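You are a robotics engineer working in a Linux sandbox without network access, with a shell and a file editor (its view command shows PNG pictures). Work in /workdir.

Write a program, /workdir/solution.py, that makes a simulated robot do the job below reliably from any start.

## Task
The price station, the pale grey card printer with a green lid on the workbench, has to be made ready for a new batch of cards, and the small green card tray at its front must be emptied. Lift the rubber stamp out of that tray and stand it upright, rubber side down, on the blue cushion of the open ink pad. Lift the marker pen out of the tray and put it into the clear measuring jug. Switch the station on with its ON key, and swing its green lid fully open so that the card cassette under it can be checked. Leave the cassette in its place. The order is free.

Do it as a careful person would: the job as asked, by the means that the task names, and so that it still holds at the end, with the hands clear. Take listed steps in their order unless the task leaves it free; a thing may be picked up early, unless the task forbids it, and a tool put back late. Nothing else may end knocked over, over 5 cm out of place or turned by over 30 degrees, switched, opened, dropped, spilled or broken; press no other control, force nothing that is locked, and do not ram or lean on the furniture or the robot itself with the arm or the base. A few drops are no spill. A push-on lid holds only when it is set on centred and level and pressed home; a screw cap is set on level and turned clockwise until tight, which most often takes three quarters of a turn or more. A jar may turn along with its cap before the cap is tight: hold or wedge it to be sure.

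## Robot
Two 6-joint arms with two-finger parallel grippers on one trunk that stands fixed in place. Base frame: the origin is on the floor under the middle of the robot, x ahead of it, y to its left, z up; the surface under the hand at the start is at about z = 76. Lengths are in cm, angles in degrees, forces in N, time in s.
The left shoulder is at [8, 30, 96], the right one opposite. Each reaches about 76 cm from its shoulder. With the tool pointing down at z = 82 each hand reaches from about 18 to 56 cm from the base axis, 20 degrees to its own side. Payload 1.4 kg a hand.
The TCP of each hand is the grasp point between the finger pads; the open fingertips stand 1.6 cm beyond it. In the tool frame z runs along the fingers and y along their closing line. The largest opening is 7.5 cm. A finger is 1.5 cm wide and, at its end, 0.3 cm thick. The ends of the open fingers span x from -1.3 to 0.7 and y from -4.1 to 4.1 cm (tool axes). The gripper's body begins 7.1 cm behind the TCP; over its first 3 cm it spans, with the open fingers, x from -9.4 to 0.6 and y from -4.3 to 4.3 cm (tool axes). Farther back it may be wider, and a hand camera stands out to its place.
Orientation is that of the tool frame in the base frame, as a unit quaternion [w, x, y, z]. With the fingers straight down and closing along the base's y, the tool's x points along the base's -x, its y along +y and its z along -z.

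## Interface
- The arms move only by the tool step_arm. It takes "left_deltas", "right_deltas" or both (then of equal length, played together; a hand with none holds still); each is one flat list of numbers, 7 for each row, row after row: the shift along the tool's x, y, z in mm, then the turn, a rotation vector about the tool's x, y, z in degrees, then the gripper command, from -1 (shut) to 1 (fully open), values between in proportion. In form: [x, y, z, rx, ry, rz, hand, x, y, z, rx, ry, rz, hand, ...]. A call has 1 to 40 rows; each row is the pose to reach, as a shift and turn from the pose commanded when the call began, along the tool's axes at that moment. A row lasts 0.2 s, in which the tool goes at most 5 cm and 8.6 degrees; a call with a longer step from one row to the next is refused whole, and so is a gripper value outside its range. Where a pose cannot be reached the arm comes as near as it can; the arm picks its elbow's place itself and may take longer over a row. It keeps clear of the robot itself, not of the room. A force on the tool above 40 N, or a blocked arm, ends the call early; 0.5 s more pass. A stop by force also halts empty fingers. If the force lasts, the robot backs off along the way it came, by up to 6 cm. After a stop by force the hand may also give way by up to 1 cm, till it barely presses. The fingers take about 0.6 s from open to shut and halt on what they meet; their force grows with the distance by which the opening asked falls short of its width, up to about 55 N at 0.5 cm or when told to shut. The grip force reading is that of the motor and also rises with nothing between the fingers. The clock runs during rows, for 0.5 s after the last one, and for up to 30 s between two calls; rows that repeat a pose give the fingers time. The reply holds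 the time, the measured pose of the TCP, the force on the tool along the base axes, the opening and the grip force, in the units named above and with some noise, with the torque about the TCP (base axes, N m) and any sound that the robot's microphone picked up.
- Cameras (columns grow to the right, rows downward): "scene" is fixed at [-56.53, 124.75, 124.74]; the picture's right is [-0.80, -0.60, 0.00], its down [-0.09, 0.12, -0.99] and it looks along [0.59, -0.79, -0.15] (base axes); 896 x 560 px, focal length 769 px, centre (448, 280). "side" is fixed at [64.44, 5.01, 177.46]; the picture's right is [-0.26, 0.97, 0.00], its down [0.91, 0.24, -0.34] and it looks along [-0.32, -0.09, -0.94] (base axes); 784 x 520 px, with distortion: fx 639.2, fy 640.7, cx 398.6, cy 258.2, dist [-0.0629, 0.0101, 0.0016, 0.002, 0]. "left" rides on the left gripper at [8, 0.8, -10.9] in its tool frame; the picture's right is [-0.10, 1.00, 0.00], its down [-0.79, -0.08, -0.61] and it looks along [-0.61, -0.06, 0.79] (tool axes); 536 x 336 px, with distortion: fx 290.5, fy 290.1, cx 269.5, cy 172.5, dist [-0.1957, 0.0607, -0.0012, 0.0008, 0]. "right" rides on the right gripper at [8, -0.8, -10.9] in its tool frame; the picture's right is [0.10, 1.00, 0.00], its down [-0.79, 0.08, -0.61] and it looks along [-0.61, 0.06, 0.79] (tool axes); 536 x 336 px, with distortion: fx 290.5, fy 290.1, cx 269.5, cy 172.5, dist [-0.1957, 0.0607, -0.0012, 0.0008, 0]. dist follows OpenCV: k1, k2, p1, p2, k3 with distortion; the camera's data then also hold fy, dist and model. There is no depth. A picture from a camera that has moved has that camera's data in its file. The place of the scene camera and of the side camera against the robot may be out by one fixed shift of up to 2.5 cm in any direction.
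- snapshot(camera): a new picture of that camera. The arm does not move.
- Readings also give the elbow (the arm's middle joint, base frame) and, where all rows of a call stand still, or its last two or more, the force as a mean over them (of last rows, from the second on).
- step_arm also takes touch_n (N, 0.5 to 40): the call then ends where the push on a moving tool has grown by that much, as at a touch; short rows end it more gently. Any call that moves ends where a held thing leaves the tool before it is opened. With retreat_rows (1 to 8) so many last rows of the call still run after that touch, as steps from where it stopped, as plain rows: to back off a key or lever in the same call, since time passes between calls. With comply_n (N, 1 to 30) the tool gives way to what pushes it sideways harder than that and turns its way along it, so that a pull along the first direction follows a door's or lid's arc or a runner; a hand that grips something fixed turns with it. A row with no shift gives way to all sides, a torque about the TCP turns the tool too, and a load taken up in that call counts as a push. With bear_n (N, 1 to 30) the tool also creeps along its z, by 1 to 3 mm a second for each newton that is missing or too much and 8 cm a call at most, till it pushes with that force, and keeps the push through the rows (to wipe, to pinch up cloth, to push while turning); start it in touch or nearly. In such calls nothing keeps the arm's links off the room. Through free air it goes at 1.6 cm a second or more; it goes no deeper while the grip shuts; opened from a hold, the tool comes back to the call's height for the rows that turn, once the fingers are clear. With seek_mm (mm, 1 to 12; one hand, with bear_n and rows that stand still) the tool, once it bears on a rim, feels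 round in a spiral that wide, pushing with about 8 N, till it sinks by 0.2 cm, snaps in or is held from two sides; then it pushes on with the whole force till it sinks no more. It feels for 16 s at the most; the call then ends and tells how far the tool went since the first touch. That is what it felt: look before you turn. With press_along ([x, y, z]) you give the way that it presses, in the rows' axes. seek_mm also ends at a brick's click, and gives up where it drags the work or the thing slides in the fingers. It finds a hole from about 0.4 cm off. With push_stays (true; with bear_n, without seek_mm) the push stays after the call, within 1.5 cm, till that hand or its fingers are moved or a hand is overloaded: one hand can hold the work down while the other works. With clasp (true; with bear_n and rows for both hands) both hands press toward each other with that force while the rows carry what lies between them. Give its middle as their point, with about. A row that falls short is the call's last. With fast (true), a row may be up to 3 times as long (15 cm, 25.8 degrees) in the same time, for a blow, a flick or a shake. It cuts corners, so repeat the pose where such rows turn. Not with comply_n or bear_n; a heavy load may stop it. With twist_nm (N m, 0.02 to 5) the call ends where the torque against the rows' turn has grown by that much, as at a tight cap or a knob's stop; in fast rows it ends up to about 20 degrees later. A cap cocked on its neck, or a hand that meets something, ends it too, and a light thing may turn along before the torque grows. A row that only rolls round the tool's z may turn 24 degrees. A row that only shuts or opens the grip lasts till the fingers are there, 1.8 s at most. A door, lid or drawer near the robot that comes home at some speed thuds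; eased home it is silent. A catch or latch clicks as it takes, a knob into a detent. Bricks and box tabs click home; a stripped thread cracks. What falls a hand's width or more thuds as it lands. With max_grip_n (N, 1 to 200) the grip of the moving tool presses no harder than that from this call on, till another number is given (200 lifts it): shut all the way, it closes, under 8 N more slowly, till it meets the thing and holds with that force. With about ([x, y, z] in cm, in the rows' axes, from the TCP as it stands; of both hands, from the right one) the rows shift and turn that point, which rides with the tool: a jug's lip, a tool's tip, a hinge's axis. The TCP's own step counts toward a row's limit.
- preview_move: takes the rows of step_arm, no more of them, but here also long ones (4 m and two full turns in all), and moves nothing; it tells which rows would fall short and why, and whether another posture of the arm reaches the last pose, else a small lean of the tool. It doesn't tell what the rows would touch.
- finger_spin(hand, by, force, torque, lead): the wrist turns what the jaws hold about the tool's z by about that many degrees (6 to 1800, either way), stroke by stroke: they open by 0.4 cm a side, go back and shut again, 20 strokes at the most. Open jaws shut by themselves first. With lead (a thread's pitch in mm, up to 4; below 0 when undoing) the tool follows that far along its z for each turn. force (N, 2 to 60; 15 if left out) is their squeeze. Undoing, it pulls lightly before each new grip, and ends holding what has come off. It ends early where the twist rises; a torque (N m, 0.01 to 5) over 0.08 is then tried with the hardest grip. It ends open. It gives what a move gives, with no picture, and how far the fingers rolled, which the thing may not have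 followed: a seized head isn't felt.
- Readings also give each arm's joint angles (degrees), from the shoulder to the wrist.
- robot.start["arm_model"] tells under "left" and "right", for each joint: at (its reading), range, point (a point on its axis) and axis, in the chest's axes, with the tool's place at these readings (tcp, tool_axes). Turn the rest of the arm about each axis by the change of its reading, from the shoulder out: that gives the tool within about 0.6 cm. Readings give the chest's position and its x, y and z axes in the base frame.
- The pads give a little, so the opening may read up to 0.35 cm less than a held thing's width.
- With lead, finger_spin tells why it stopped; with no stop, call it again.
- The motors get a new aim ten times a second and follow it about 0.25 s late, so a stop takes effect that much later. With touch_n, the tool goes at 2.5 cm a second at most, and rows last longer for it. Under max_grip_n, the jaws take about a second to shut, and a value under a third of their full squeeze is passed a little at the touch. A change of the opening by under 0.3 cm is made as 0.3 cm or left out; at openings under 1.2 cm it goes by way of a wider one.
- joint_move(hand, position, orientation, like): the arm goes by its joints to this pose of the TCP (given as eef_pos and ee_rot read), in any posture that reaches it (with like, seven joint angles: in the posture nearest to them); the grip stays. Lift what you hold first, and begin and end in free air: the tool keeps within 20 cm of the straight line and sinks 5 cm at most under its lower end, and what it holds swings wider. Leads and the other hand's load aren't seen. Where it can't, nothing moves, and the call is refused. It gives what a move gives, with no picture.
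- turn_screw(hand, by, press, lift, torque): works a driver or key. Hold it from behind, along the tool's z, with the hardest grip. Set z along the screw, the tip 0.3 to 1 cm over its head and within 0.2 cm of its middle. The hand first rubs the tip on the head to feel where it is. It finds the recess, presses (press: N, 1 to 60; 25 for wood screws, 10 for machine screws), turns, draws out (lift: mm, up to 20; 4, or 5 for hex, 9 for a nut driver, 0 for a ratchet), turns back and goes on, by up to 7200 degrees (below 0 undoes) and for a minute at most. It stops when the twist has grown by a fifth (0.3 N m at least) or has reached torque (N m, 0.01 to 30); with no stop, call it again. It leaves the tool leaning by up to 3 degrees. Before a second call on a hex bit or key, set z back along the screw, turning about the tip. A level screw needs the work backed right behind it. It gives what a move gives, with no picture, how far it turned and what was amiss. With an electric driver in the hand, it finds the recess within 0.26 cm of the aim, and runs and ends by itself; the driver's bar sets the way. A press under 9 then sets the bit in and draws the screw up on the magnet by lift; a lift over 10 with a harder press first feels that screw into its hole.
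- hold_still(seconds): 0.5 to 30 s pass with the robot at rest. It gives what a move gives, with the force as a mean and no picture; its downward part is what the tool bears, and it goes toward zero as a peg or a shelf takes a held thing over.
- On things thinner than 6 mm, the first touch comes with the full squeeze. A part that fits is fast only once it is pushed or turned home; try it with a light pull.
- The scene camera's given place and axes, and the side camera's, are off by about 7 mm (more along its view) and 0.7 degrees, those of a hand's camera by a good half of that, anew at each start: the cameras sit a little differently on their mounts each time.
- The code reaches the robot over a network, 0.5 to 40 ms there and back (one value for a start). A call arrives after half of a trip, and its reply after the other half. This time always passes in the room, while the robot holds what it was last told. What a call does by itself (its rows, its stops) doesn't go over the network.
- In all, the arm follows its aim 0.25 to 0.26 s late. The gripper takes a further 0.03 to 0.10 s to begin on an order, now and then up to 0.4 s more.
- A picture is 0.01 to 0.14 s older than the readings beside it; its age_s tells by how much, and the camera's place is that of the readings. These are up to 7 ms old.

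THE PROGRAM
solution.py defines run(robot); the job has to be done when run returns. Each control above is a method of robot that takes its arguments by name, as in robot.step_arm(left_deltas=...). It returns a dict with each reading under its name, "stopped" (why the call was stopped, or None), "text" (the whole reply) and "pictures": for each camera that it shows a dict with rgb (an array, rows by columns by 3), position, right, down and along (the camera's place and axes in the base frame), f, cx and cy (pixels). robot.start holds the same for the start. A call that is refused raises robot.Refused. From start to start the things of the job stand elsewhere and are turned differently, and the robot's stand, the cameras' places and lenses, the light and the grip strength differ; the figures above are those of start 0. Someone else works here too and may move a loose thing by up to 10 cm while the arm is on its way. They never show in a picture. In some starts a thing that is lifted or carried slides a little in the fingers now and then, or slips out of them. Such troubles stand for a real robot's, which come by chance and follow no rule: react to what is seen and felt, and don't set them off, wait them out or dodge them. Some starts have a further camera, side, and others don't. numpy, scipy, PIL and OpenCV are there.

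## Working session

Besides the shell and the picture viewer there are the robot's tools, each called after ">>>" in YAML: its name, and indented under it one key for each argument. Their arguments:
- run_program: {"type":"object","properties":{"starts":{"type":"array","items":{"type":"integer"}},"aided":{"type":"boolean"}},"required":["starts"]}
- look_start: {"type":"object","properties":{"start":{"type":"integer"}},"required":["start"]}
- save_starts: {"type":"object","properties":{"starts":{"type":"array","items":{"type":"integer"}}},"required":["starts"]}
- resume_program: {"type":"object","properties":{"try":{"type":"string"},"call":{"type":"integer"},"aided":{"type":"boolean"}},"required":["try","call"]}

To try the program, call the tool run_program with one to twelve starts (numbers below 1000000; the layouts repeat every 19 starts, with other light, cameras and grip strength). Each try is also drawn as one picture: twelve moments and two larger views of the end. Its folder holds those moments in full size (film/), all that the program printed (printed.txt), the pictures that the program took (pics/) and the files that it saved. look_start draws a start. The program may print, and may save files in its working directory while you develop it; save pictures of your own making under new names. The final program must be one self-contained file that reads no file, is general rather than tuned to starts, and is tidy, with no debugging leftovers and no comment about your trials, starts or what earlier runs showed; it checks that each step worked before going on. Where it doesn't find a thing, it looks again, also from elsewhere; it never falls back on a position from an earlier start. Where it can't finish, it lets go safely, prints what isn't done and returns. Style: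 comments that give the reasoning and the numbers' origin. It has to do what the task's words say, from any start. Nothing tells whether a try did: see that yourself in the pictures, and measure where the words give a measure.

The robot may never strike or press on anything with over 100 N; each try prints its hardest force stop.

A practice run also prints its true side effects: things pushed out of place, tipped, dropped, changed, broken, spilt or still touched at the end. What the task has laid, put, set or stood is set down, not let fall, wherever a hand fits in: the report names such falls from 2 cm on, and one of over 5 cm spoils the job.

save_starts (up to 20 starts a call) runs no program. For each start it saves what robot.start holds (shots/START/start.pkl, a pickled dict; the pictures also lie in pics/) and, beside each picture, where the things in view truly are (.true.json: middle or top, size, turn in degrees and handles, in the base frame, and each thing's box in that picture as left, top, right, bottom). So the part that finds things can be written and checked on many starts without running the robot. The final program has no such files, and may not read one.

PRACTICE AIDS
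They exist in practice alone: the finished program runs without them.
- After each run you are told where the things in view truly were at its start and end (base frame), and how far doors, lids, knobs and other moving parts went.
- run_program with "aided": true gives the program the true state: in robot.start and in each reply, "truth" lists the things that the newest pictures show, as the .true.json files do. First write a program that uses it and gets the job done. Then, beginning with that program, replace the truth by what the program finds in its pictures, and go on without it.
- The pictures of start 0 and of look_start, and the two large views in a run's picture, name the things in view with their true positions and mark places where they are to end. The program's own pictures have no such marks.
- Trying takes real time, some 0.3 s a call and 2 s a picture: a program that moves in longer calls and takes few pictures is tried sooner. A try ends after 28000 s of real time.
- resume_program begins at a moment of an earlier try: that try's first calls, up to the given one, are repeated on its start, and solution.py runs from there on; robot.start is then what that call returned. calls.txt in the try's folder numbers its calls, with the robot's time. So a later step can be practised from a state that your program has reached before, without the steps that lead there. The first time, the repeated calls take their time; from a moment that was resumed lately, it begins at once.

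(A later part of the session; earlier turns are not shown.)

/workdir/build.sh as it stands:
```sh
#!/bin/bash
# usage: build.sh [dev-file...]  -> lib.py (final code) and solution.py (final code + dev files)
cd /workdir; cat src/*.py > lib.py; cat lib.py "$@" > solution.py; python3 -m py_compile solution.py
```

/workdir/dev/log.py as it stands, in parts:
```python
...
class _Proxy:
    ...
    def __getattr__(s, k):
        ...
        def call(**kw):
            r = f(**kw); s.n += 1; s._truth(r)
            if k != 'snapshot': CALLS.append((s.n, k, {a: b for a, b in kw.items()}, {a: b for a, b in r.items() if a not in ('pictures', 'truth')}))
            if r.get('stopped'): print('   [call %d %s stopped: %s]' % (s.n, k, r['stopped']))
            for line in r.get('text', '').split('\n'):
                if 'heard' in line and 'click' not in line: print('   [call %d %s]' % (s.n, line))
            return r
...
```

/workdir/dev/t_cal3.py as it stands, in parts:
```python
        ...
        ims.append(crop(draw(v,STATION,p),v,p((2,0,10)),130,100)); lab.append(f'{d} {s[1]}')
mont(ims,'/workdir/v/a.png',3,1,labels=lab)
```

>>> run_program:
  starts: [1001,1002,1003,1004,1005,1006,1007,1008,1009,1010,1011,1012]

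```text
start 1001: the program ran to its end; ended at 420 s after 226 calls; force stops 0; side effects: none; picture: runs/030_start1001/film.png
truly, at the start (base frame, cm): rubber stamp middle [54.0, -19.5, 82.3], turned 0.0 degrees; pad top [38.3, 39.7, 77.4], turned -171.0 degrees; marker pen middle [51.0, -13.8, 79.3], turned 0.0 degrees; measuring jug middle [53.0, 16.0, 83.2], turned 151.0 degrees; price station power key middle [60.2, -11.0, 88.6], slid to -0.0 (shut 0.0, open 0.2); price station lid middle [67.0, -17.0, 89.7], turned to -0.0 degrees (shut 0.0, open 92.0); ink pad middle [38.8, 36.1, 76.8], turned -171.0 degrees; price station print key middle [60.2, -23.0, 88.6], slid to -0.0 (shut 0.0, open 0.2); sponge middle [57.0, 38.0, 77.6]; returns card middle [60.0, 50.0, 76.0], turned -5.0 degrees; price station middle [64.3, -16.9, 85.2], turned -90.0 degrees; kitchen scale tare button middle [55.4, 60.5, 77.9], slid to -0.0 (shut 0.0, open 0.2); price station plug middle [82.8, -32.5, 84.8], turned -90.0 degrees; kitchen scale middle [64.0, 66.0, 76.9], turned -90.0 degrees
truly, at the end (base frame, cm): rubber stamp middle [38.2, 39.7, 81.3], turned 9.0 degrees; pad top [38.3, 39.7, 77.4], turned -171.0 degrees; marker pen middle [55.0, 15.3, 81.9], turned 125.0 degrees; measuring jug middle [53.0, 16.0, 83.2], turned 151.0 degrees; price station power key middle [60.2, -11.0, 88.6], slid to -0.0 (shut 0.0, open 0.2); price station lid middle [72.0, -17.0, 94.5], turned to 92.0 degrees (shut 0.0, open 92.0); ink pad middle [38.8, 36.1, 76.8], turned -171.0 degrees; kitchen scale tare button middle [55.4, 60.5, 77.9], slid to -0.0 (shut 0.0, open 0.2)
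truly, parts that move: price station power key slides from 0 (shut) to 2 (open) mm: -0 at the start, -0 to -0 on the way, -0 at the end; price station lid turns from 0 (shut) to 92 (open) degrees: -0 at the start, -0 to 92 on the way, 92 at the end; price station print key slides from 0 (shut) to 2 (open) mm: -0 at the start, -0 to -0 on the way, -0 at the end; kitchen scale tare button slides from 0 (shut) to 2 (open) mm: -0 at the start, -0 to -0 on the way, -0 at the end; right workbench drawer slides from 0 (shut) to 475 (open) mm: 0 at the start, 0 to 0 on the way, 0 at the end; middle workbench drawer slides from 0 (shut) to 475 (open) mm: 0 at the start, 0 to 0 on the way, 0 at the end
Done: the pen is in the jug, the stamp is on the ink pad, the station is on and its lid is open.

start 1002: the program ran to its end; ended at 474 s after 256 calls; force stops 0; side effects: none; picture: runs/030_start1002/film.png
truly, at the start (base frame, cm): rubber stamp middle [49.0, -19.5, 82.3], turned 0.0 degrees; pad top [28.6, 31.1, 77.4], turned 151.0 degrees; marker pen middle [46.0, -13.8, 79.3], turned 0.0 degrees; measuring jug middle [52.9, 22.3, 83.2], turned 157.0 degrees; price station power key middle [55.2, -11.0, 88.6], slid to -0.0 (shut 0.0, open 0.2); price station lid middle [62.0, -17.0, 89.7], turned to -0.0 degrees (shut 0.0, open 92.0); ink pad middle [26.9, 27.9, 76.8], turned 151.0 degrees; price station print key middle [55.2, -23.0, 88.6], slid to -0.0 (shut 0.0, open 0.2); sponge middle [52.0, 38.0, 77.6]; price station middle [59.3, -16.9, 85.2], turned -90.0 degrees; returns card middle [55.0, 50.0, 76.0], turned -5.0 degrees; kitchen scale tare button middle [50.4, 60.5, 77.9], slid to -0.0 (shut 0.0, open 0.2); price station plug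 middle [77.8, -32.5, 84.8], turned -90.0 degrees; price station cord middle [75.7, -28.1, 77.5]; kitchen scale middle [59.0, 66.0, 76.9], turned -90.0 degrees
truly, at the end (base frame, cm): rubber stamp middle [28.4, 31.1, 81.3], turned -28.0 degrees; pad top [28.6, 31.1, 77.4], turned 151.0 degrees; marker pen middle [54.7, 21.4, 81.6], turned -23.0 degrees; measuring jug middle [52.9, 22.3, 83.2], turned 157.0 degrees; price station power key middle [55.2, -11.0, 88.6], slid to -0.0 (shut 0.0, open 0.2); price station lid middle [67.0, -17.0, 94.5], turned to 92.0 degrees (shut 0.0, open 92.0); ink pad middle [26.9, 27.9, 76.8], turned 151.0 degrees; kitchen scale tare button middle [50.4, 60.5, 77.9], slid to -0.0 (shut 0.0, open 0.2); sponge middle [52.0, 38.0, 77.6]; returns card middle [55.0, 50.0, 76.0], turned -5.0 degrees
truly, parts that move: price station power key slides from 0 (shut) to 2 (open) mm: -0 at the start, -0 to -0 on the way, -0 at the end; price station lid turns from 0 (shut) to 92 (open) degrees: -0 at the start, -0 to 92 on the way, 92 at the end; price station print key slides from 0 (shut) to 2 (open) mm: -0 at the start, -0 to -0 on the way, -0 at the end; kitchen scale tare button slides from 0 (shut) to 2 (open) mm: -0 at the start, -0 to -0 on the way, -0 at the end; middle workbench drawer slides from 0 (shut) to 475 (open) mm: 0 at the start, 0 to 0 on the way, 0 at the end; right workbench drawer slides from 0 (shut) to 475 (open) mm: 0 at the start, 0 to 0 on the way, 0 at the end
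Done: the pen is in the jug, the stamp is on the ink pad, the station is on and its lid is open.

start 1003: the program ran to its end; ended at 376 s after 197 calls; force stops 0; side effects: none; picture: runs/030_start1003/film.png
truly, at the start (base frame, cm): rubber stamp middle [49.0, -14.5, 82.3], turned 0.0 degrees; pad top [32.2, 15.0, 77.4], turned 72.0 degrees; marker pen middle [46.0, -8.8, 79.3], turned 0.0 degrees; measuring jug middle [54.3, 14.1, 83.2], turned -7.0 degrees; price station power key middle [55.2, -6.0, 88.6], slid to -0.0 (shut 0.0, open 0.2); price station lid middle [62.0, -12.0, 89.7], turned to -0.0 degrees (shut 0.0, open 92.0); price station print key middle [55.2, -18.0, 88.6], slid to -0.0 (shut 0.0, open 0.2); sponge middle [52.0, 43.0, 77.6]; ink pad middle [28.8, 16.1, 76.8], turned 72.0 degrees; card cassette middle [63.0, -12.0, 87.5], turned -90.0 degrees; price station middle [59.3, -11.9, 85.2], turned -90.0 degrees; returns card middle [55.0, 55.0, 76.0], turned -5.0 degrees; price station plug middle [77.8, -27.5, 84.8], turned -90.0 degrees; kitchen scale tare button middle [50.4, 65.5, 77.9], slid to -0.0 (shut 0.0, open 0.2); price station cord middle [75.7, -23.1, 77.5]; cleaning cloth middle [78.9, 15.6, 76.1], its own corners [[66.4, 28.7, 76.1], [65.5, 5.0, 76.3], [89.8, 3.6, 76.1], [90.7, 27.3, 76.2]], 100% lying open
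truly, at the end (base frame, cm): rubber stamp middle [32.2, 14.9, 81.3], turned 71.0 degrees; pad top [32.2, 15.0, 77.4], turned 72.0 degrees; marker pen middle [53.5, 14.3, 81.9], turned 122.0 degrees; measuring jug middle [54.4, 14.1, 83.2], turned -7.0 degrees; price station power key middle [55.2, -6.0, 88.6], slid to -0.0 (shut 0.0, open 0.2); price station lid middle [67.0, -12.0, 94.5], turned to 92.0 degrees (shut 0.0, open 92.0); kitchen scale tare button middle [50.4, 65.5, 77.9], slid to -0.0 (shut 0.0, open 0.2); sponge middle [52.0, 43.0, 77.6]; returns card middle [55.0, 55.0, 76.0], turned -5.0 degrees
truly, parts that move: price station power key slides from 0 (shut) to 2 (open) mm: -0 at the start, -0 to -0 on the way, -0 at the end; price station lid turns from 0 (shut) to 92 (open) degrees: -0 at the start, -0 to 92 on the way, 92 at the end; price station print key slides from 0 (shut) to 2 (open) mm: -0 at the start, -0 to -0 on the way, -0 at the end; kitchen scale tare button slides from 0 (shut) to 2 (open) mm: -0 at the start, -0 to -0 on the way, -0 at the end
Done: the pen is in the jug, the stamp is on the ink pad, the station is on and its lid is open.

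start 1004: the program ran to its end; ended at 610 s after 311 calls; force stops 0; side effects: none; picture: runs/030_start1004/film.png
truly, at the start (base frame, cm): rubber stamp middle [49.0, -14.5, 82.3], turned 0.0 degrees; pad top [34.8, 22.6, 77.4], turned 176.0 degrees; marker pen middle [46.0, -8.8, 79.3], turned 0.0 degrees; measuring jug middle [54.7, 22.6, 83.2], turned -167.0 degrees; price station power key middle [55.2, -6.0, 88.6], slid to -0.0 (shut 0.0, open 0.2); price station lid middle [62.0, -12.0, 89.7], turned to -0.0 degrees (shut 0.0, open 92.0); ink pad middle [34.6, 19.0, 76.8], turned 176.0 degrees; price station print key middle [55.2, -18.0, 88.6], slid to -0.0 (shut 0.0, open 0.2); sponge middle [52.0, 43.0, 77.6]; price station middle [59.3, -11.9, 85.2], turned -90.0 degrees; returns card middle [55.0, 55.0, 76.0], turned -5.0 degrees; price station plug middle [77.8, -27.5, 84.8], turned -90.0 degrees; price station cord middle [75.7, -23.1, 77.5]; kitchen scale tare button middle [50.4, 65.5, 77.9], slid to -0.0 (shut 0.0, open 0.2); cleaning cloth middle [78.9, 15.6, 76.1], its own corners [[66.4, 28.7, 76.1], [65.5, 5.0, 76.3], [89.8, 3.6, 76.1], [90.7, 27.3, 76.2]], 100% lying open
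truly, at the end (base frame, cm): rubber stamp middle [34.9, 18.1, 81.3], turned 168.0 degrees; pad top [34.6, 18.4, 77.4], turned 168.0 degrees; marker pen middle [56.6, 22.8, 81.9], turned 122.0 degrees; measuring jug middle [54.7, 22.6, 83.2], turned -167.0 degrees; price station power key middle [55.2, -6.0, 88.6], slid to -0.0 (shut 0.0, open 0.2); price station lid middle [67.0, -12.0, 94.5], turned to 92.0 degrees (shut 0.0, open 92.0); kitchen scale tare button middle [50.4, 65.5, 77.9], slid to -0.0 (shut 0.0, open 0.2); sponge middle [52.0, 43.0, 77.6]; returns card middle [55.0, 55.0, 76.0], turned -5.0 degrees
truly, parts that move: price station power key slides from 0 (shut) to 2 (open) mm: -0 at the start, -0 to -0 on the way, -0 at the end; price station lid turns from 0 (shut) to 92 (open) degrees: -0 at the start, -0 to 92 on the way, 92 at the end; price station print key slides from 0 (shut) to 2 (open) mm: -0 at the start, -0 to -0 on the way, -0 at the end; kitchen scale tare button slides from 0 (shut) to 2 (open) mm: -0 at the start, -0 to -0 on the way, -0 at the end; right workbench drawer slides from 0 (shut) to 475 (open) mm: 0 at the start, 0 to 0 on the way, 0 at the end
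Looking again: the right arm was stopped: stopped in row 8 (right hand): the held thing left the tool; the commanded pose is now the measured one.
Done: the pen is in the jug, the stamp is on the ink pad, the station is on and its lid is open.

start 1005: the program ran to its end; ended at 388 s after 196 calls; force stops 0; side effects: none; picture: runs/030_start1005/film.png
truly, at the start (base frame, cm): rubber stamp middle [49.0, -9.5, 82.3], turned 0.0 degrees; pad top [27.1, 12.9, 77.4], turned 8.0 degrees; marker pen middle [46.0, -3.8, 79.3], turned 0.0 degrees; measuring jug middle [45.9, 13.6, 83.2], turned -18.0 degrees; price station power key middle [55.2, -1.0, 88.6], slid to -0.0 (shut 0.0, open 0.2); price station lid middle [62.0, -7.0, 89.7], turned to -0.0 degrees (shut 0.0, open 92.0); price station print key middle [55.2, -13.0, 88.6], slid to -0.0 (shut 0.0, open 0.2); ink pad middle [26.6, 16.5, 76.8], turned 8.0 degrees; sponge middle [52.0, 48.0, 77.6]; price station middle [59.3, -6.9, 85.2], turned -90.0 degrees; returns card middle [55.0, 60.0, 76.0], turned -5.0 degrees; price station plug middle [77.8, -22.5, 84.8], turned -90.0 degrees; price station cord middle [75.7, -18.1, 77.5]; cleaning cloth middle [78.9, 20.6, 76.1], its own corners [[66.4, 33.7, 76.1], [65.5, 10.0, 76.3], [89.8, 8.6, 76.1], [90.7, 32.3, 76.2]], 100% lying open; kitchen scale tare button middle [50.4, 70.5, 77.9], slid to -0.0 (shut 0.0, open 0.2)
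truly, at the end (base frame, cm): rubber stamp middle [27.1, 13.4, 81.3], turned 8.0 degrees; pad top [27.1, 12.9, 77.4], turned 8.0 degrees; marker pen middle [44.1, 14.7, 81.9], turned -116.0 degrees; measuring jug middle [45.9, 13.7, 83.2], turned -18.0 degrees; price station power key middle [55.2, -1.0, 88.6], slid to -0.0 (shut 0.0, open 0.2); price station lid middle [67.0, -7.0, 94.5], turned to 92.0 degrees (shut 0.0, open 92.0); sponge middle [52.0, 48.0, 77.6]; kitchen scale tare button middle [50.4, 70.5, 77.9], slid to -0.0 (shut 0.0, open 0.2); returns card middle [55.0, 60.0, 76.0], turned -5.0 degrees
truly, parts that move: price station power key slides from 0 (shut) to 2 (open) mm: -0 at the start, -0 to -0 on the way, -0 at the end; price station lid turns from 0 (shut) to 92 (open) degrees: -0 at the start, -0 to 92 on the way, 92 at the end; price station print key slides from 0 (shut) to 2 (open) mm: -0 at the start, -0 to -0 on the way, -0 at the end; kitchen scale tare button slides from 0 (shut) to 2 (open) mm: -0 at the start, -0 to -0 on the way, -0 at the end; right workbench drawer slides from 0 (shut) to 475 (open) mm: 0 at the start, 0 to 0 on the way, 0 at the end
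Done: the pen is in the jug, the stamp is on the ink pad, the station is on and its lid is open.

start 1006: the program ran to its end; ended at 402 s after 208 calls; force stops 0; side effects: none; picture: runs/030_start1006/film.png
truly, at the start (base frame, cm): rubber stamp middle [44.0, -19.5, 82.3], turned 0.0 degrees; pad top [22.0, 20.5, 77.4], turned -153.0 degrees; marker pen middle [41.0, -13.8, 79.3], turned 0.0 degrees; measuring jug middle [51.9, 6.3, 83.2], turned 108.0 degrees; price station power key middle [50.2, -11.0, 88.6], slid to -0.0 (shut 0.0, open 0.2); price station lid middle [57.0, -17.0, 89.7], turned to -0.0 degrees (shut 0.0, open 92.0); price station print key middle [50.2, -23.0, 88.6], slid to -0.0 (shut 0.0, open 0.2); sponge middle [47.0, 38.0, 77.6]; card cassette middle [58.0, -17.0, 87.5], turned -90.0 degrees; ink pad middle [23.7, 17.3, 76.8], turned -153.0 degrees; price station middle [54.3, -16.9, 85.2], turned -90.0 degrees; returns card middle [50.0, 50.0, 76.0], turned -5.0 degrees; price station plug middle [72.8, -32.5, 84.8], turned -90.0 degrees; kitchen scale tare button middle [45.4, 60.5, 77.9], slid to -0.0 (shut 0.0, open 0.2); price station cord middle [70.7, -28.1, 77.5]; kitchen scale middle [54.0, 66.0, 76.9], turned -90.0 degrees
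truly, at the end (base frame, cm): rubber stamp middle [22.5, 21.2, 81.3], turned 26.0 degrees; pad top [22.0, 20.5, 77.4], turned -153.0 degrees; marker pen middle [52.2, 5.2, 81.9], turned -113.0 degrees; measuring jug middle [51.9, 6.3, 83.2], turned 108.0 degrees; price station power key middle [50.2, -11.0, 88.6], slid to -0.0 (shut 0.0, open 0.2); price station lid middle [62.0, -17.0, 94.5], turned to 92.0 degrees (shut 0.0, open 92.0); kitchen scale tare button middle [45.4, 60.5, 77.9], slid to -0.0 (shut 0.0, open 0.2); returns card middle [50.0, 50.0, 76.0], turned -5.0 degrees; sponge middle [47.0, 38.0, 77.6]; price station print key middle [50.2, -23.0, 88.6], slid to -0.0 (shut 0.0, open 0.2); kitchen scale middle [54.0, 66.0, 76.9], turned -90.0 degrees
truly, parts that move: price station power key slides from 0 (shut) to 2 (open) mm: -0 at the start, -0 to -0 on the way, -0 at the end; price station lid turns from 0 (shut) to 92 (open) degrees: -0 at the start, -0 to 92 on the way, 92 at the end; price station print key slides from 0 (shut) to 2 (open) mm: -0 at the start, -0 to -0 on the way, -0 at the end; kitchen scale tare button slides from 0 (shut) to 2 (open) mm: -0 at the start, -0 to -0 on the way, -0 at the end
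Done: the pen is in the jug, the stamp is on the ink pad, the station is on and its lid is open.

start 1007: the program ran to its end; ended at 383 s after 208 calls; force stops 0; side effects: none; picture: runs/030_start1007/film.png
truly, at the start (base frame, cm): rubber stamp middle [49.0, -14.5, 82.3], turned 0.0 degrees; pad top [30.2, 5.0, 77.4], turned 30.0 degrees; marker pen middle [46.0, -8.8, 79.3], turned 0.0 degrees; measuring jug middle [53.5, 13.9, 83.2], turned -77.0 degrees; price station power key middle [55.2, -6.0, 88.6], slid to -0.0 (shut 0.0, open 0.2); price station lid middle [62.0, -12.0, 89.7], turned to -0.0 degrees (shut 0.0, open 92.0); price station print key middle [55.2, -18.0, 88.6], slid to -0.0 (shut 0.0, open 0.2); sponge middle [52.0, 43.0, 77.6]; ink pad middle [28.4, 8.1, 76.8], turned 30.0 degrees; card cassette middle [63.0, -12.0, 87.5], turned -90.0 degrees; price station middle [59.3, -11.9, 85.2], turned -90.0 degrees; returns card middle [55.0, 55.0, 76.0], turned -5.0 degrees; price station plug middle [77.8, -27.5, 84.8], turned -90.0 degrees; price station cord middle [75.7, -23.1, 77.5]; kitchen scale tare button middle [50.4, 65.5, 77.9], slid to -0.0 (shut 0.0, open 0.2); cleaning cloth middle [78.9, 15.6, 76.1], its own corners [[66.4, 28.7, 76.1], [65.5, 5.0, 76.3], [89.8, 3.6, 76.1], [90.7, 27.3, 76.2]], 100% lying open
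truly, at the end (base frame, cm): rubber stamp middle [30.3, 4.9, 81.3], turned 40.0 degrees; pad top [30.3, 5.0, 77.4], turned 30.0 degrees; marker pen middle [54.1, 14.2, 82.6], turned 111.0 degrees; measuring jug middle [53.5, 13.9, 83.2], turned -77.0 degrees; price station power key middle [55.2, -6.0, 88.6], slid to -0.0 (shut 0.0, open 0.2); price station lid middle [67.0, -12.0, 94.5], turned to 92.0 degrees (shut 0.0, open 92.0); kitchen scale tare button middle [50.4, 65.5, 77.9], slid to -0.0 (shut 0.0, open 0.2); sponge middle [52.0, 43.0, 77.6]; returns card middle [55.0, 55.0, 76.0], turned -5.0 degrees
truly, parts that move: price station power key slides from 0 (shut) to 2 (open) mm: -0 at the start, -0 to -0 on the way, -0 at the end; price station lid turns from 0 (shut) to 92 (open) degrees: -0 at the start, -0 to 92 on the way, 92 at the end; price station print key slides from 0 (shut) to 2 (open) mm: -0 at the start, -0 to -0 on the way, -0 at the end; kitchen scale tare button slides from 0 (shut) to 2 (open) mm: -0 at the start, -0 to -0 on the way, -0 at the end
Done: the pen is in the jug, the stamp is on the ink pad, the station is on and its lid is open.

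start 1008: the program ran to its end; ended at 420 s after 221 calls; force stops 0; side effects: none; picture: runs/030_start1008/film.png
truly, at the start (base frame, cm): rubber stamp middle [49.0, -9.5, 82.3], turned 0.0 degrees; pad top [32.1, 13.0, 77.4], turned 72.0 degrees; marker pen middle [46.0, -3.8, 79.3], turned 0.0 degrees; measuring jug middle [52.0, 33.0, 83.2], turned 150.0 degrees; price station power key middle [55.2, -1.0, 88.6], slid to -0.0 (shut 0.0, open 0.2); price station lid middle [62.0, -7.0, 89.7], turned to -0.0 degrees (shut 0.0, open 92.0); ink pad middle [28.6, 14.1, 76.8], turned 72.0 degrees; price station print key middle [55.2, -13.0, 88.6], slid to -0.0 (shut 0.0, open 0.2); sponge middle [52.0, 48.0, 77.6]; card cassette middle [63.0, -7.0, 87.5], turned -90.0 degrees; price station middle [59.3, -6.9, 85.2], turned -90.0 degrees; returns card middle [55.0, 60.0, 76.0], turned -5.0 degrees; price station plug middle [77.8, -22.5, 84.8], turned -90.0 degrees; price station cord middle [75.7, -18.1, 77.5]; cleaning cloth middle [78.9, 20.6, 76.1], its own corners [[66.4, 33.7, 76.1], [65.5, 10.0, 76.3], [89.8, 8.6, 76.1], [90.7, 32.3, 76.2]], 100% lying open; kitchen scale tare button middle [50.4, 70.5, 77.9], slid to -0.0 (shut 0.0, open 0.2)
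truly, at the end (base frame, cm): rubber stamp middle [32.1, 13.5, 81.3], turned 73.0 degrees; pad top [32.1, 13.0, 77.4], turned 72.0 degrees; marker pen middle [53.8, 32.0, 81.6], turned -31.0 degrees; measuring jug middle [52.0, 33.0, 83.2], turned 150.0 degrees; price station power key middle [55.2, -1.0, 88.6], slid to -0.0 (shut 0.0, open 0.2); price station lid middle [67.0, -7.0, 94.5], turned to 92.0 degrees (shut 0.0, open 92.0); sponge middle [52.0, 48.0, 77.6]; kitchen scale tare button middle [50.4, 70.5, 77.9], slid to -0.0 (shut 0.0, open 0.2); returns card middle [55.0, 60.0, 76.0], turned -5.0 degrees
truly, parts that move: price station power key slides from 0 (shut) to 2 (open) mm: -0 at the start, -0 to -0 on the way, -0 at the end; price station lid turns from 0 (shut) to 92 (open) degrees: -0 at the start, -0 to 92 on the way, 92 at the end; price station print key slides from 0 (shut) to 2 (open) mm: -0 at the start, -0 to -0 on the way, -0 at the end; kitchen scale tare button slides from 0 (shut) to 2 (open) mm: -0 at the start, -0 to -0 on the way, -0 at the end
Looking again: the left arm was stopped: stopped in row 4 (left hand): the held thing left the tool; the commanded pose is now the measured one.
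Done: the pen is in the jug, the stamp is on the ink pad, the station is on and its lid is open.

start 1009: the program ran to its end; ended at 376 s after 200 calls; force stops 0; side effects: none; picture: runs/030_start1009/film.png
truly, at the start (base frame, cm): rubber stamp middle [49.0, -14.5, 82.3], turned 0.0 degrees; pad top [29.5, 22.4, 77.4], turned 139.0 degrees; marker pen middle [46.0, -8.8, 79.3], turned 0.0 degrees; measuring jug middle [49.8, 27.3, 83.2], turned 46.0 degrees; price station power key middle [55.2, -6.0, 88.6], slid to -0.0 (shut 0.0, open 0.2); price station lid middle [62.0, -12.0, 89.7], turned to -0.0 degrees (shut 0.0, open 92.0); ink pad middle [27.1, 19.7, 76.8], turned 139.0 degrees; price station print key middle [55.2, -18.0, 88.6], slid to -0.0 (shut 0.0, open 0.2); sponge middle [52.0, 43.0, 77.6]; price station middle [59.3, -11.9, 85.2], turned -90.0 degrees; returns card middle [55.0, 55.0, 76.0], turned -5.0 degrees; price station plug middle [77.8, -27.5, 84.8], turned -90.0 degrees; price station cord middle [75.7, -23.1, 77.5]; kitchen scale tare button middle [50.4, 65.5, 77.9], slid to -0.0 (shut 0.0, open 0.2)
truly, at the end (base frame, cm): rubber stamp middle [29.5, 22.1, 81.3], turned 139.0 degrees; pad top [29.5, 22.4, 77.4], turned 139.0 degrees; marker pen middle [48.7, 25.8, 81.9], turned -65.0 degrees; measuring jug middle [49.8, 27.2, 83.2], turned 46.0 degrees; price station power key middle [55.2, -6.0, 88.6], slid to -0.0 (shut 0.0, open 0.2); price station lid middle [67.0, -12.0, 94.5], turned to 92.0 degrees (shut 0.0, open 92.0); kitchen scale tare button middle [50.4, 65.5, 77.9], slid to -0.0 (shut 0.0, open 0.2); sponge middle [52.0, 43.0, 77.6]; returns card middle [55.0, 55.0, 76.0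], turned -5.0 degrees; ink pad middle [27.1, 19.7, 76.8], turned 139.0 degrees
truly, parts that move: price station power key slides from 0 (shut) to 2 (open) mm: -0 at the start, -0 to -0 on the way, -0 at the end; price station lid turns from 0 (shut) to 92 (open) degrees: -0 at the start, -0 to 92 on the way, 92 at the end; price station print key slides from 0 (shut) to 2 (open) mm: -0 at the start, -0 to -0 on the way, -0 at the end; kitchen scale tare button slides from 0 (shut) to 2 (open) mm: -0 at the start, -0 to -0 on the way, -0 at the end
Done: the pen is in the jug, the stamp is on the ink pad, the station is on and its lid is open.

start 1010: the program ran to its end; ended at 348 s after 194 calls; force stops 0; side effects: none; picture: runs/030_start1010/film.png
truly, at the start (base frame, cm): rubber stamp middle [49.0, -14.5, 82.3], turned 0.0 degrees; pad top [30.8, -4.4, 77.4], turned 6.0 degrees; marker pen middle [46.0, -8.8, 79.3], turned 0.0 degrees; measuring jug middle [42.4, 22.4, 83.2], turned -11.0 degrees; price station power key middle [55.2, -6.0, 88.6], slid to -0.0 (shut 0.0, open 0.2); price station lid middle [62.0, -12.0, 89.7], turned to -0.0 degrees (shut 0.0, open 92.0); price station print key middle [55.2, -18.0, 88.6], slid to -0.0 (shut 0.0, open 0.2); sponge middle [52.0, 43.0, 77.6]; price station middle [59.3, -11.9, 85.2], turned -90.0 degrees; ink pad middle [30.4, -0.8, 76.8], turned 6.0 degrees; returns card middle [55.0, 55.0, 76.0], turned -5.0 degrees; price station plug middle [77.8, -27.5, 84.8], turned -90.0 degrees; price station cord middle [75.7, -23.1, 77.5]; kitchen scale tare button middle [50.4, 65.5, 77.9], slid to -0.0 (shut 0.0, open 0.2); cleaning cloth middle [78.9, 15.6, 76.1], its own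 corners [[66.4, 28.7, 76.1], [65.5, 5.0, 76.3], [89.8, 3.6, 76.1], [90.7, 27.3, 76.2]], 100% lying open
truly, at the end (base frame, cm): rubber stamp middle [30.6, -4.6, 81.3], turned 15.0 degrees; pad top [30.8, -4.4, 77.4], turned 6.0 degrees; marker pen middle [41.8, 21.4, 82.6], turned -55.0 degrees; measuring jug middle [42.4, 22.4, 83.2], turned -11.0 degrees; price station power key middle [55.2, -6.0, 88.6], slid to -0.0 (shut 0.0, open 0.2); price station lid middle [67.0, -12.0, 94.5], turned to 92.0 degrees (shut 0.0, open 92.0); kitchen scale tare button middle [50.4, 65.5, 77.9], slid to -0.0 (shut 0.0, open 0.2); sponge middle [52.0, 43.0, 77.6]; returns card middle [55.0, 55.0, 76.0], turned -5.0 degrees
truly, parts that move: price station power key slides from 0 (shut) to 2 (open) mm: -0 at the start, -0 to -0 on the way, -0 at the end; price station lid turns from 0 (shut) to 92 (open) degrees: -0 at the start, -0 to 92 on the way, 92 at the end; price station print key slides from 0 (shut) to 2 (open) mm: -0 at the start, -0 to -0 on the way, -0 at the end; kitchen scale tare button slides from 0 (shut) to 2 (open) mm: -0 at the start, -0 to -0 on the way, -0 at the end
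Done: the pen is in the jug, the stamp is on the ink pad, the station is on and its lid is open.

start 1011: the program ran to its end; ended at 401 s after 211 calls; force stops 0; side effects: none; picture: runs/030_start1011/film.png
truly, at the start (base frame, cm): rubber stamp middle [49.0, -9.5, 82.3], turned 0.0 degrees; pad top [30.9, 34.2, 77.4], turned 169.0 degrees; marker pen middle [46.0, -3.8, 79.3], turned 0.0 degrees; measuring jug middle [53.7, 30.3, 83.2], turned -4.0 degrees; price station power key middle [55.2, -1.0, 88.6], slid to -0.0 (shut 0.0, open 0.2); price station lid middle [62.0, -7.0, 89.7], turned to -0.0 degrees (shut 0.0, open 92.0); ink pad middle [30.2, 30.6, 76.8], turned 169.0 degrees; price station print key middle [55.2, -13.0, 88.6], slid to -0.0 (shut 0.0, open 0.2); sponge middle [52.0, 48.0, 77.6]; price station middle [59.3, -6.9, 85.2], turned -90.0 degrees; returns card middle [55.0, 60.0, 76.0], turned -5.0 degrees; price station plug middle [77.8, -22.5, 84.8], turned -90.0 degrees; price station cord middle [75.7, -18.1, 77.5]; cleaning cloth middle [78.9, 20.6, 76.1], its own corners [[66.4, 33.7, 76.1], [65.5, 10.0, 76.3], [89.8, 8.6, 76.1], [90.7, 32.3, 76.2]], 100% lying open; kitchen scale tare button middle [50.4, 70.5, 77.9], slid to -0.0 (shut 0.0, open 0.2)
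truly, at the end (base frame, cm): rubber stamp middle [31.0, 34.2, 81.3], turned -21.0 degrees; pad top [30.9, 34.2, 77.4], turned 169.0 degrees; marker pen middle [52.4, 30.2, 81.9], turned 132.0 degrees; measuring jug middle [53.7, 30.3, 83.2], turned -4.0 degrees; price station power key middle [55.2, -1.0, 88.6], slid to -0.0 (shut 0.0, open 0.2); price station lid middle [67.0, -7.0, 94.5], turned to 92.0 degrees (shut 0.0, open 92.0); ink pad middle [30.2, 30.6, 76.8], turned 169.0 degrees; sponge middle [52.0, 48.0, 77.6]; kitchen scale tare button middle [50.4, 70.5, 77.9], slid to -0.0 (shut 0.0, open 0.2); returns card middle [55.0, 60.0, 76.0], turned -5.0 degrees
truly, parts that move: price station power key slides from 0 (shut) to 2 (open) mm: -0 at the start, -0 to -0 on the way, -0 at the end; price station lid turns from 0 (shut) to 92 (open) degrees: -0 at the start, -0 to 92 on the way, 92 at the end; price station print key slides from 0 (shut) to 2 (open) mm: -0 at the start, -0 to -0 on the way, -0 at the end; kitchen scale tare button slides from 0 (shut) to 2 (open) mm: -0 at the start, -0 to -0 on the way, -0 at the end
Done: the pen is in the jug, the stamp is on the ink pad, the station is on and its lid is open.

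start 1012: the program ran to its end; ended at 376 s after 194 calls; force stops 0; side effects: none; picture: runs/030_start1012/film.png
truly, at the start (base frame, cm): rubber stamp middle [54.0, -19.5, 82.3], turned 0.0 degrees; pad top [31.1, 13.1, 77.4], turned -75.0 degrees; marker pen middle [51.0, -13.8, 79.3], turned 0.0 degrees; measuring jug middle [58.3, 12.9, 83.2], turned -25.0 degrees; price station power key middle [60.2, -11.0, 88.6], slid to -0.0 (shut 0.0, open 0.2); price station lid middle [67.0, -17.0, 89.7], turned to -0.0 degrees (shut 0.0, open 92.0); ink pad middle [34.6, 14.1, 76.8], turned -75.0 degrees; price station print key middle [60.2, -23.0, 88.6], slid to -0.0 (shut 0.0, open 0.2); sponge middle [57.0, 38.0, 77.6]; returns card middle [60.0, 50.0, 76.0], turned -5.0 degrees; card cassette middle [68.0, -17.0, 87.5], turned -90.0 degrees; price station middle [64.3, -16.9, 85.2], turned -90.0 degrees; kitchen scale tare button middle [55.4, 60.5, 77.9], slid to -0.0 (shut 0.0, open 0.2); price station cord middle [80.7, -28.1, 77.5]; price station plug middle [82.8, -32.5, 84.8], turned -90.0 degrees; kitchen scale middle [64.0, 66.0, 76.9], turned -90.0 degrees
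truly, at the end (base frame, cm): rubber stamp middle [30.9, 13.7, 81.3], turned 106.0 degrees; pad top [31.1, 13.1, 77.4], turned -75.0 degrees; marker pen middle [57.6, 13.5, 81.9], turned 113.0 degrees; measuring jug middle [58.3, 12.9, 83.2], turned -25.0 degrees; price station power key middle [60.2, -11.0, 88.6], slid to -0.0 (shut 0.0, open 0.2); price station lid middle [72.0, -17.0, 94.5], turned to 92.0 degrees (shut 0.0, open 92.0); kitchen scale tare button middle [55.4, 60.5, 77.9], slid to -0.0 (shut 0.0, open 0.2); sponge middle [57.0, 38.0, 77.6]
truly, parts that move: price station power key slides from 0 (shut) to 2 (open) mm: -0 at the start, -0 to -0 on the way, -0 at the end; price station lid turns from 0 (shut) to 92 (open) degrees: -0 at the start, -0 to 92 on the way, 92 at the end; price station print key slides from 0 (shut) to 2 (open) mm: -0 at the start, -0 to -0 on the way, -0 at the end; kitchen scale tare button slides from 0 (shut) to 2 (open) mm: -0 at the start, -0 to -0 on the way, -0 at the end; middle workbench drawer slides from 0 (shut) to 475 (open) mm: 0 at the start, 0 to 0 on the way, 0 at the end; right workbench drawer slides from 0 (shut) to 475 (open) mm: 0 at the start, 0 to 0 on the way, 0 at the end
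Done: the pen is in the jug, the stamp is on the ink pad, the station is on and its lid is open.
```

View /workdir/runs/030_start1004/film.png

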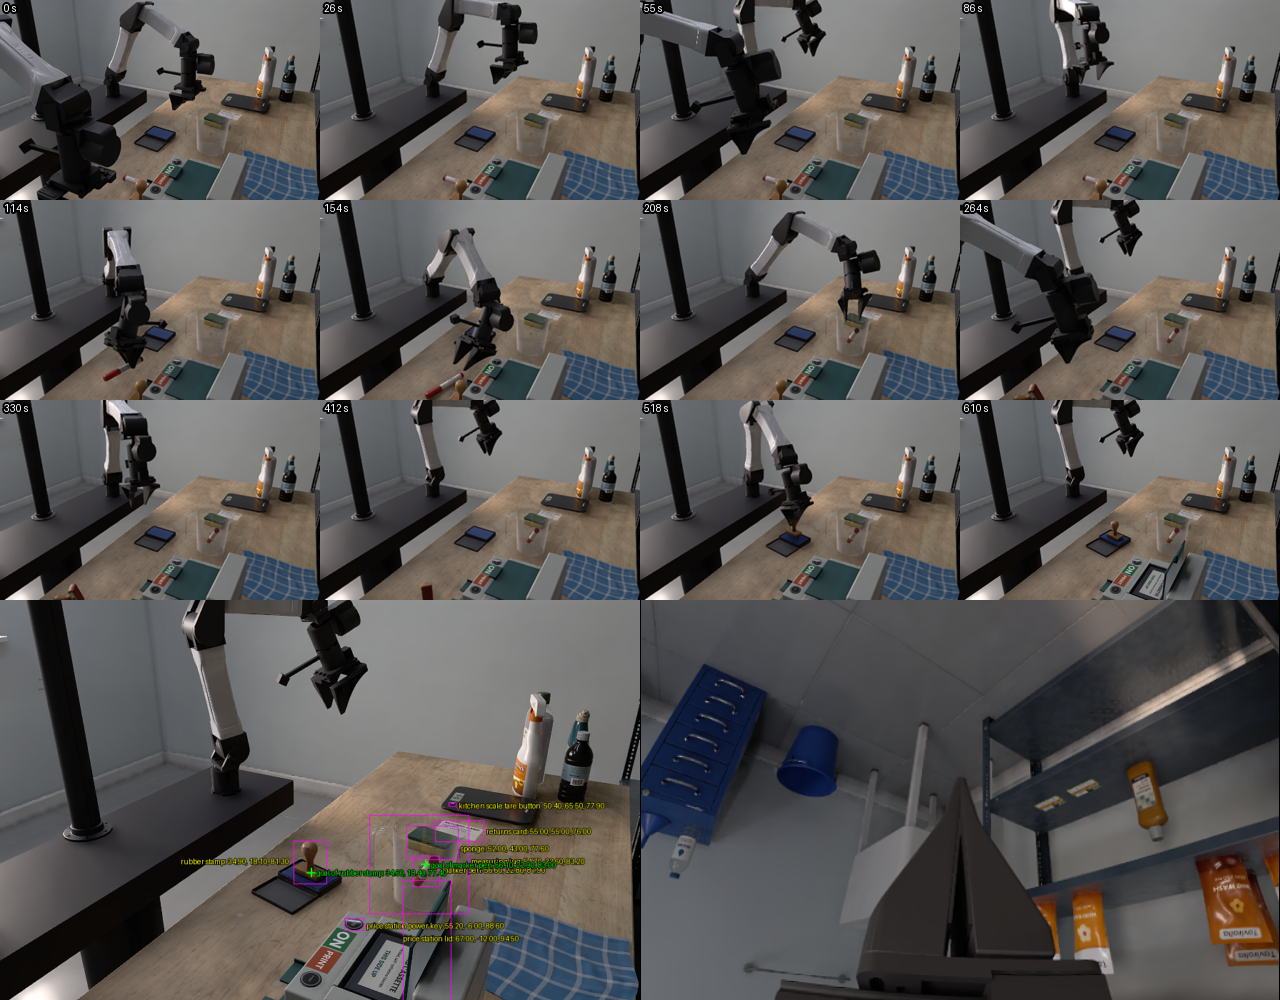

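```bash
cd /workdir/runs/030_start1004; ls . film; ls pics | wc -l; ls pics | head -8; cut -c1-170 calls.txt | sed -n '1,6p'; grep -n "left the tool\|stopped" calls.txt | cut -c1-200; grep -n "left the tool\|stopped" ../030_start1008/calls.txt | cut -c1-200
```

```text
.:
calls.txt
film
film.png
pics
printed.txt
solution.py

film:
00_0s.png
01_26s.png
02_55s.png
03_86s.png
04_114s.png
05_154s.png
06_208s.png
07_264s.png
08_330s.png
09_412s.png
10_518s.png
11_610s.png
128
000_left.json
000_left.png
000_right.json
000_right.png
000_scene.json
000_scene.png
000_side.json
000_side.png
1 2.0 s step_arm
2 3.0 s hold_still
3 3.1 s snapshot
4 5.0 s step_arm
5 6.1 s hold_still
6 6.1 s snapshot
```

```bash
cd /workdir/runs/030_start1004; ls pics | grep png | tr '\n' ' '; echo; grep snapshot calls.txt | awk '{printf "%s@%s ",$1,$2}'; echo; cat pics/$(ls pics | grep json | tail -1) | head -c 600
```

```text
000_left.png 000_right.png 000_scene.png 000_side.png 003_left.png 007_right.png 010_right.png 014_right.png 018_right.png 021_right.png 026_left.png 030_left.png 034_left.png 037_left.png 043_right.png 048_left.png 053_right.png 057_right.png 062_left.png 067_left.png 078_left.png 090_right.png 095_left.png 100_left.png 113_left.png 117_right.png 122_left.png 133_left.png 138_right.png 143_left.png 149_right.png 160_right.png 163_right.png 168_left.png 172_right.png 177_left.png 180_left.png 183_left.png 188_right.png 193_left.png 196_left.png 200_right.png 205_left.png 211_right.png 222_right.png 235_right.png 238_right.png 243_left.png 249_right.png 260_right.png 263_right.png 266_right.png 282_left.png 286_left.png 295_left.png 297_left.png 308_left.png 313_right.png 321_right.png 324_right.png 328_right.png 346_right.png 350_left.png 353_left.png 
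3@3.1 6@6.1 9@10.0 12@13.4 15@17.6 18@21.0 22@30.3 25@33.5 28@37.9 31@41.4 35@55.1 39@64.5 43@73.7 46@78.2 50@87.5 54@97.4 62@115.3 72@137.5 76@147.3 80@155.3 91@178.1 94@187.4 98@197.5 108@216.7 112@227.0 116@236.7 121@248.7 131@264.6 134@268.6 138@278.5 142@288.3 146@298.8 149@303.7 152@307.7 156@318.2 160@330.8 163@334.8 167@344.0 171@353.4 176@370.4 187@388.1 199@404.3 202@407.7 206@417.1 211@438.4 221@460.5 224@466.0 227@470.9 242@498.1 246@502.8 255@514.5 257@515.7 267@527.4 272@543.0 279@552.5 282@555.8 286@563.0 303@591.9 307@601.9 310@605.5 
{"position": [20.07, 24.71, 100.47], "right": [0.3912, 0.9202, -0.0142], "down": [0.5857, -0.2371, 0.7751], "along": [0.7099, -0.3115, -0.6317], "f": 290.5, "cx": 269.5, "cy": 172.5, "fy": 290.1, "dist": [-0.1957, 0.0607, -0.0012, 0.0008, 0], "model": "radial", "age_s": 0.019}
```

```bash
cd /workdir/dev; cat > t_pics.py <<'E'
import sys,glob,cv2,numpy as np,json
d=sys.argv[1]; lo,hi=int(sys.argv[2]),int(sys.argv[3]); s=float(sys.argv[4]) if len(sys.argv)>4 else .6; n=int(sys.argv[5]) if len(sys.argv)>5 else 4
P=[p for p in sorted(glob.glob(f'/workdir/runs/{d}/pics/*.png')) if not p.split('/')[-1].startswith('000')]
T=[l.split() for l in open(f'/workdir/runs/{d}/calls.txt') if 'snapshot' in l]
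ims=[]
for p,t in zip(P,T):
    if lo<=int(t[0])<=hi:
        im=cv2.imread(p).astype('f4'); im=(im*min(2,110/im[:150].mean())).clip(0,255).astype('u1'); im=cv2.resize(im,None,fx=s,fy=s,interpolation=cv2.INTER_AREA)
        cv2.putText(im,f"{p.split('/')[-1][:-4]} c{t[0]} {t[1]}s",(4,im.shape[0]-6),0,.5,(0,255,255),1); ims.append(im)
ims+=[ims[0]*0]*(-len(ims)%n)
cv2.imwrite('/workdir/v/a.png',np.vstack([np.hstack(ims[i:i+n]) for i in range(0,len(ims),n)]))
E
python3 t_pics.py 030_start1004 108 275 .6 5
```

```text
(no output)
```

View /workdir/v/a.png

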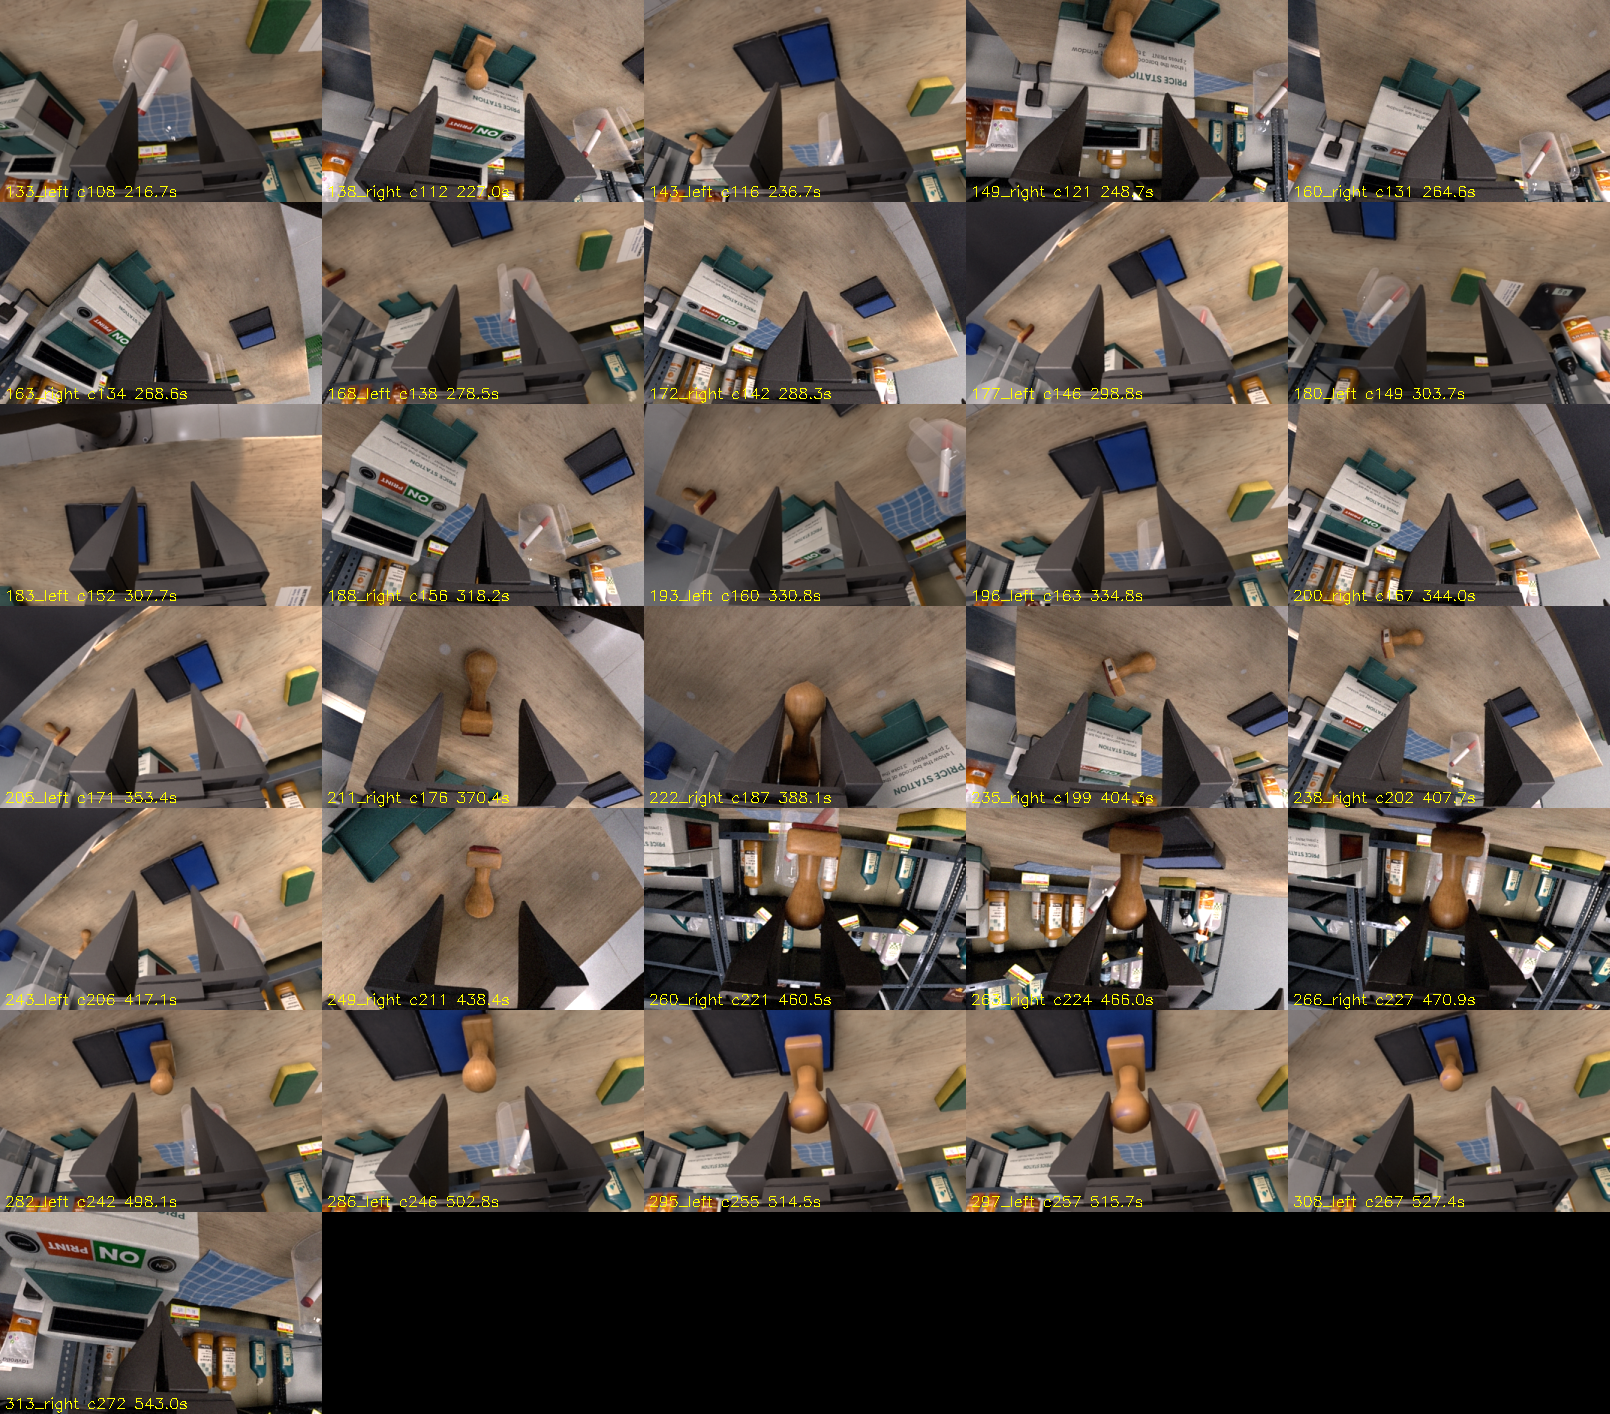

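```bash
cd /workdir; sed -i "s/if k != 'snapshot': CALLS.append((s.n, k, {a: b for a, b in kw.items()}, {a: b for a, b in r.items() if a not in ('pictures', 'truth')}))/if k != 'snapshot': CALLS.append((s.n, k, {a: b for a, b in kw.items()}, {a: b for a, b in r.items() if a not in ('pictures',)}))/" dev/log.py; grep -n "CALLS.append" dev/log.py; ./build.sh dev/log.py dev/trace.py; sed -n 225,243p runs/030_start1004/calls.txt; cat dev/calls.py
```

```text
17:            if k != 'snapshot': CALLS.append((s.n, k, {a: b for a, b in kw.items()}, {a: b for a, b in r.items() if a not in ('pictures',)}))
225 469.9 s step_arm
226 470.9 s hold_still
227 470.9 s snapshot
228 472.7 s step_arm
229 473.7 s step_arm
230 474.4 s step_arm
231 475.4 s step_arm
232 476.7 s step_arm
233 477.7 s step_arm
234 479.0 s step_arm
235 480.2 s step_arm
236 481.3 s step_arm
237 483.1 s step_arm
238 491.9 s step_arm
239 493.4 s step_arm
240 497.0 s step_arm
241 498.0 s hold_still
242 498.1 s snapshot
243 500.2 s step_arm
from rp import *
d=sys.argv[1]; a,z=int(sys.argv[2]),int(sys.argv[3])
L=pickle.load(open(f'/workdir/runs/{d}/log.pkl','rb')); b,V=load(d)
for n,k,kw,r in L['calls']:
    if a<=n<=z:
        hs=[h for h in('left','right') if h+'_deltas' in kw] or sys.argv[4:5] or ['right']; h=hs[0]
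        arm=getattr(b,h); arm.note(r); arm.errors=L['errors'][h]; P=b.station.inverse@arm.pose
        rows=np.array(kw.get(h+'_deltas',[0]*7)).reshape(-1,7)
        print(n,k[:4],h[0],len(rows),'t%.1f'%r['clock'],'tcp',P.p,'tip',P((0.65,0,1.6)),'tilt%.0f'%np.degrees(np.arcsin(-P.R[2,0])),'F',r[h+'_ft_force'],'w',arm.opening,'q',arm.readings.round(0),r['stopped'] or '',' '.join(l for l in r['text'].split('\n') if 'heard' in l or 'reach' in l)[:90])
```

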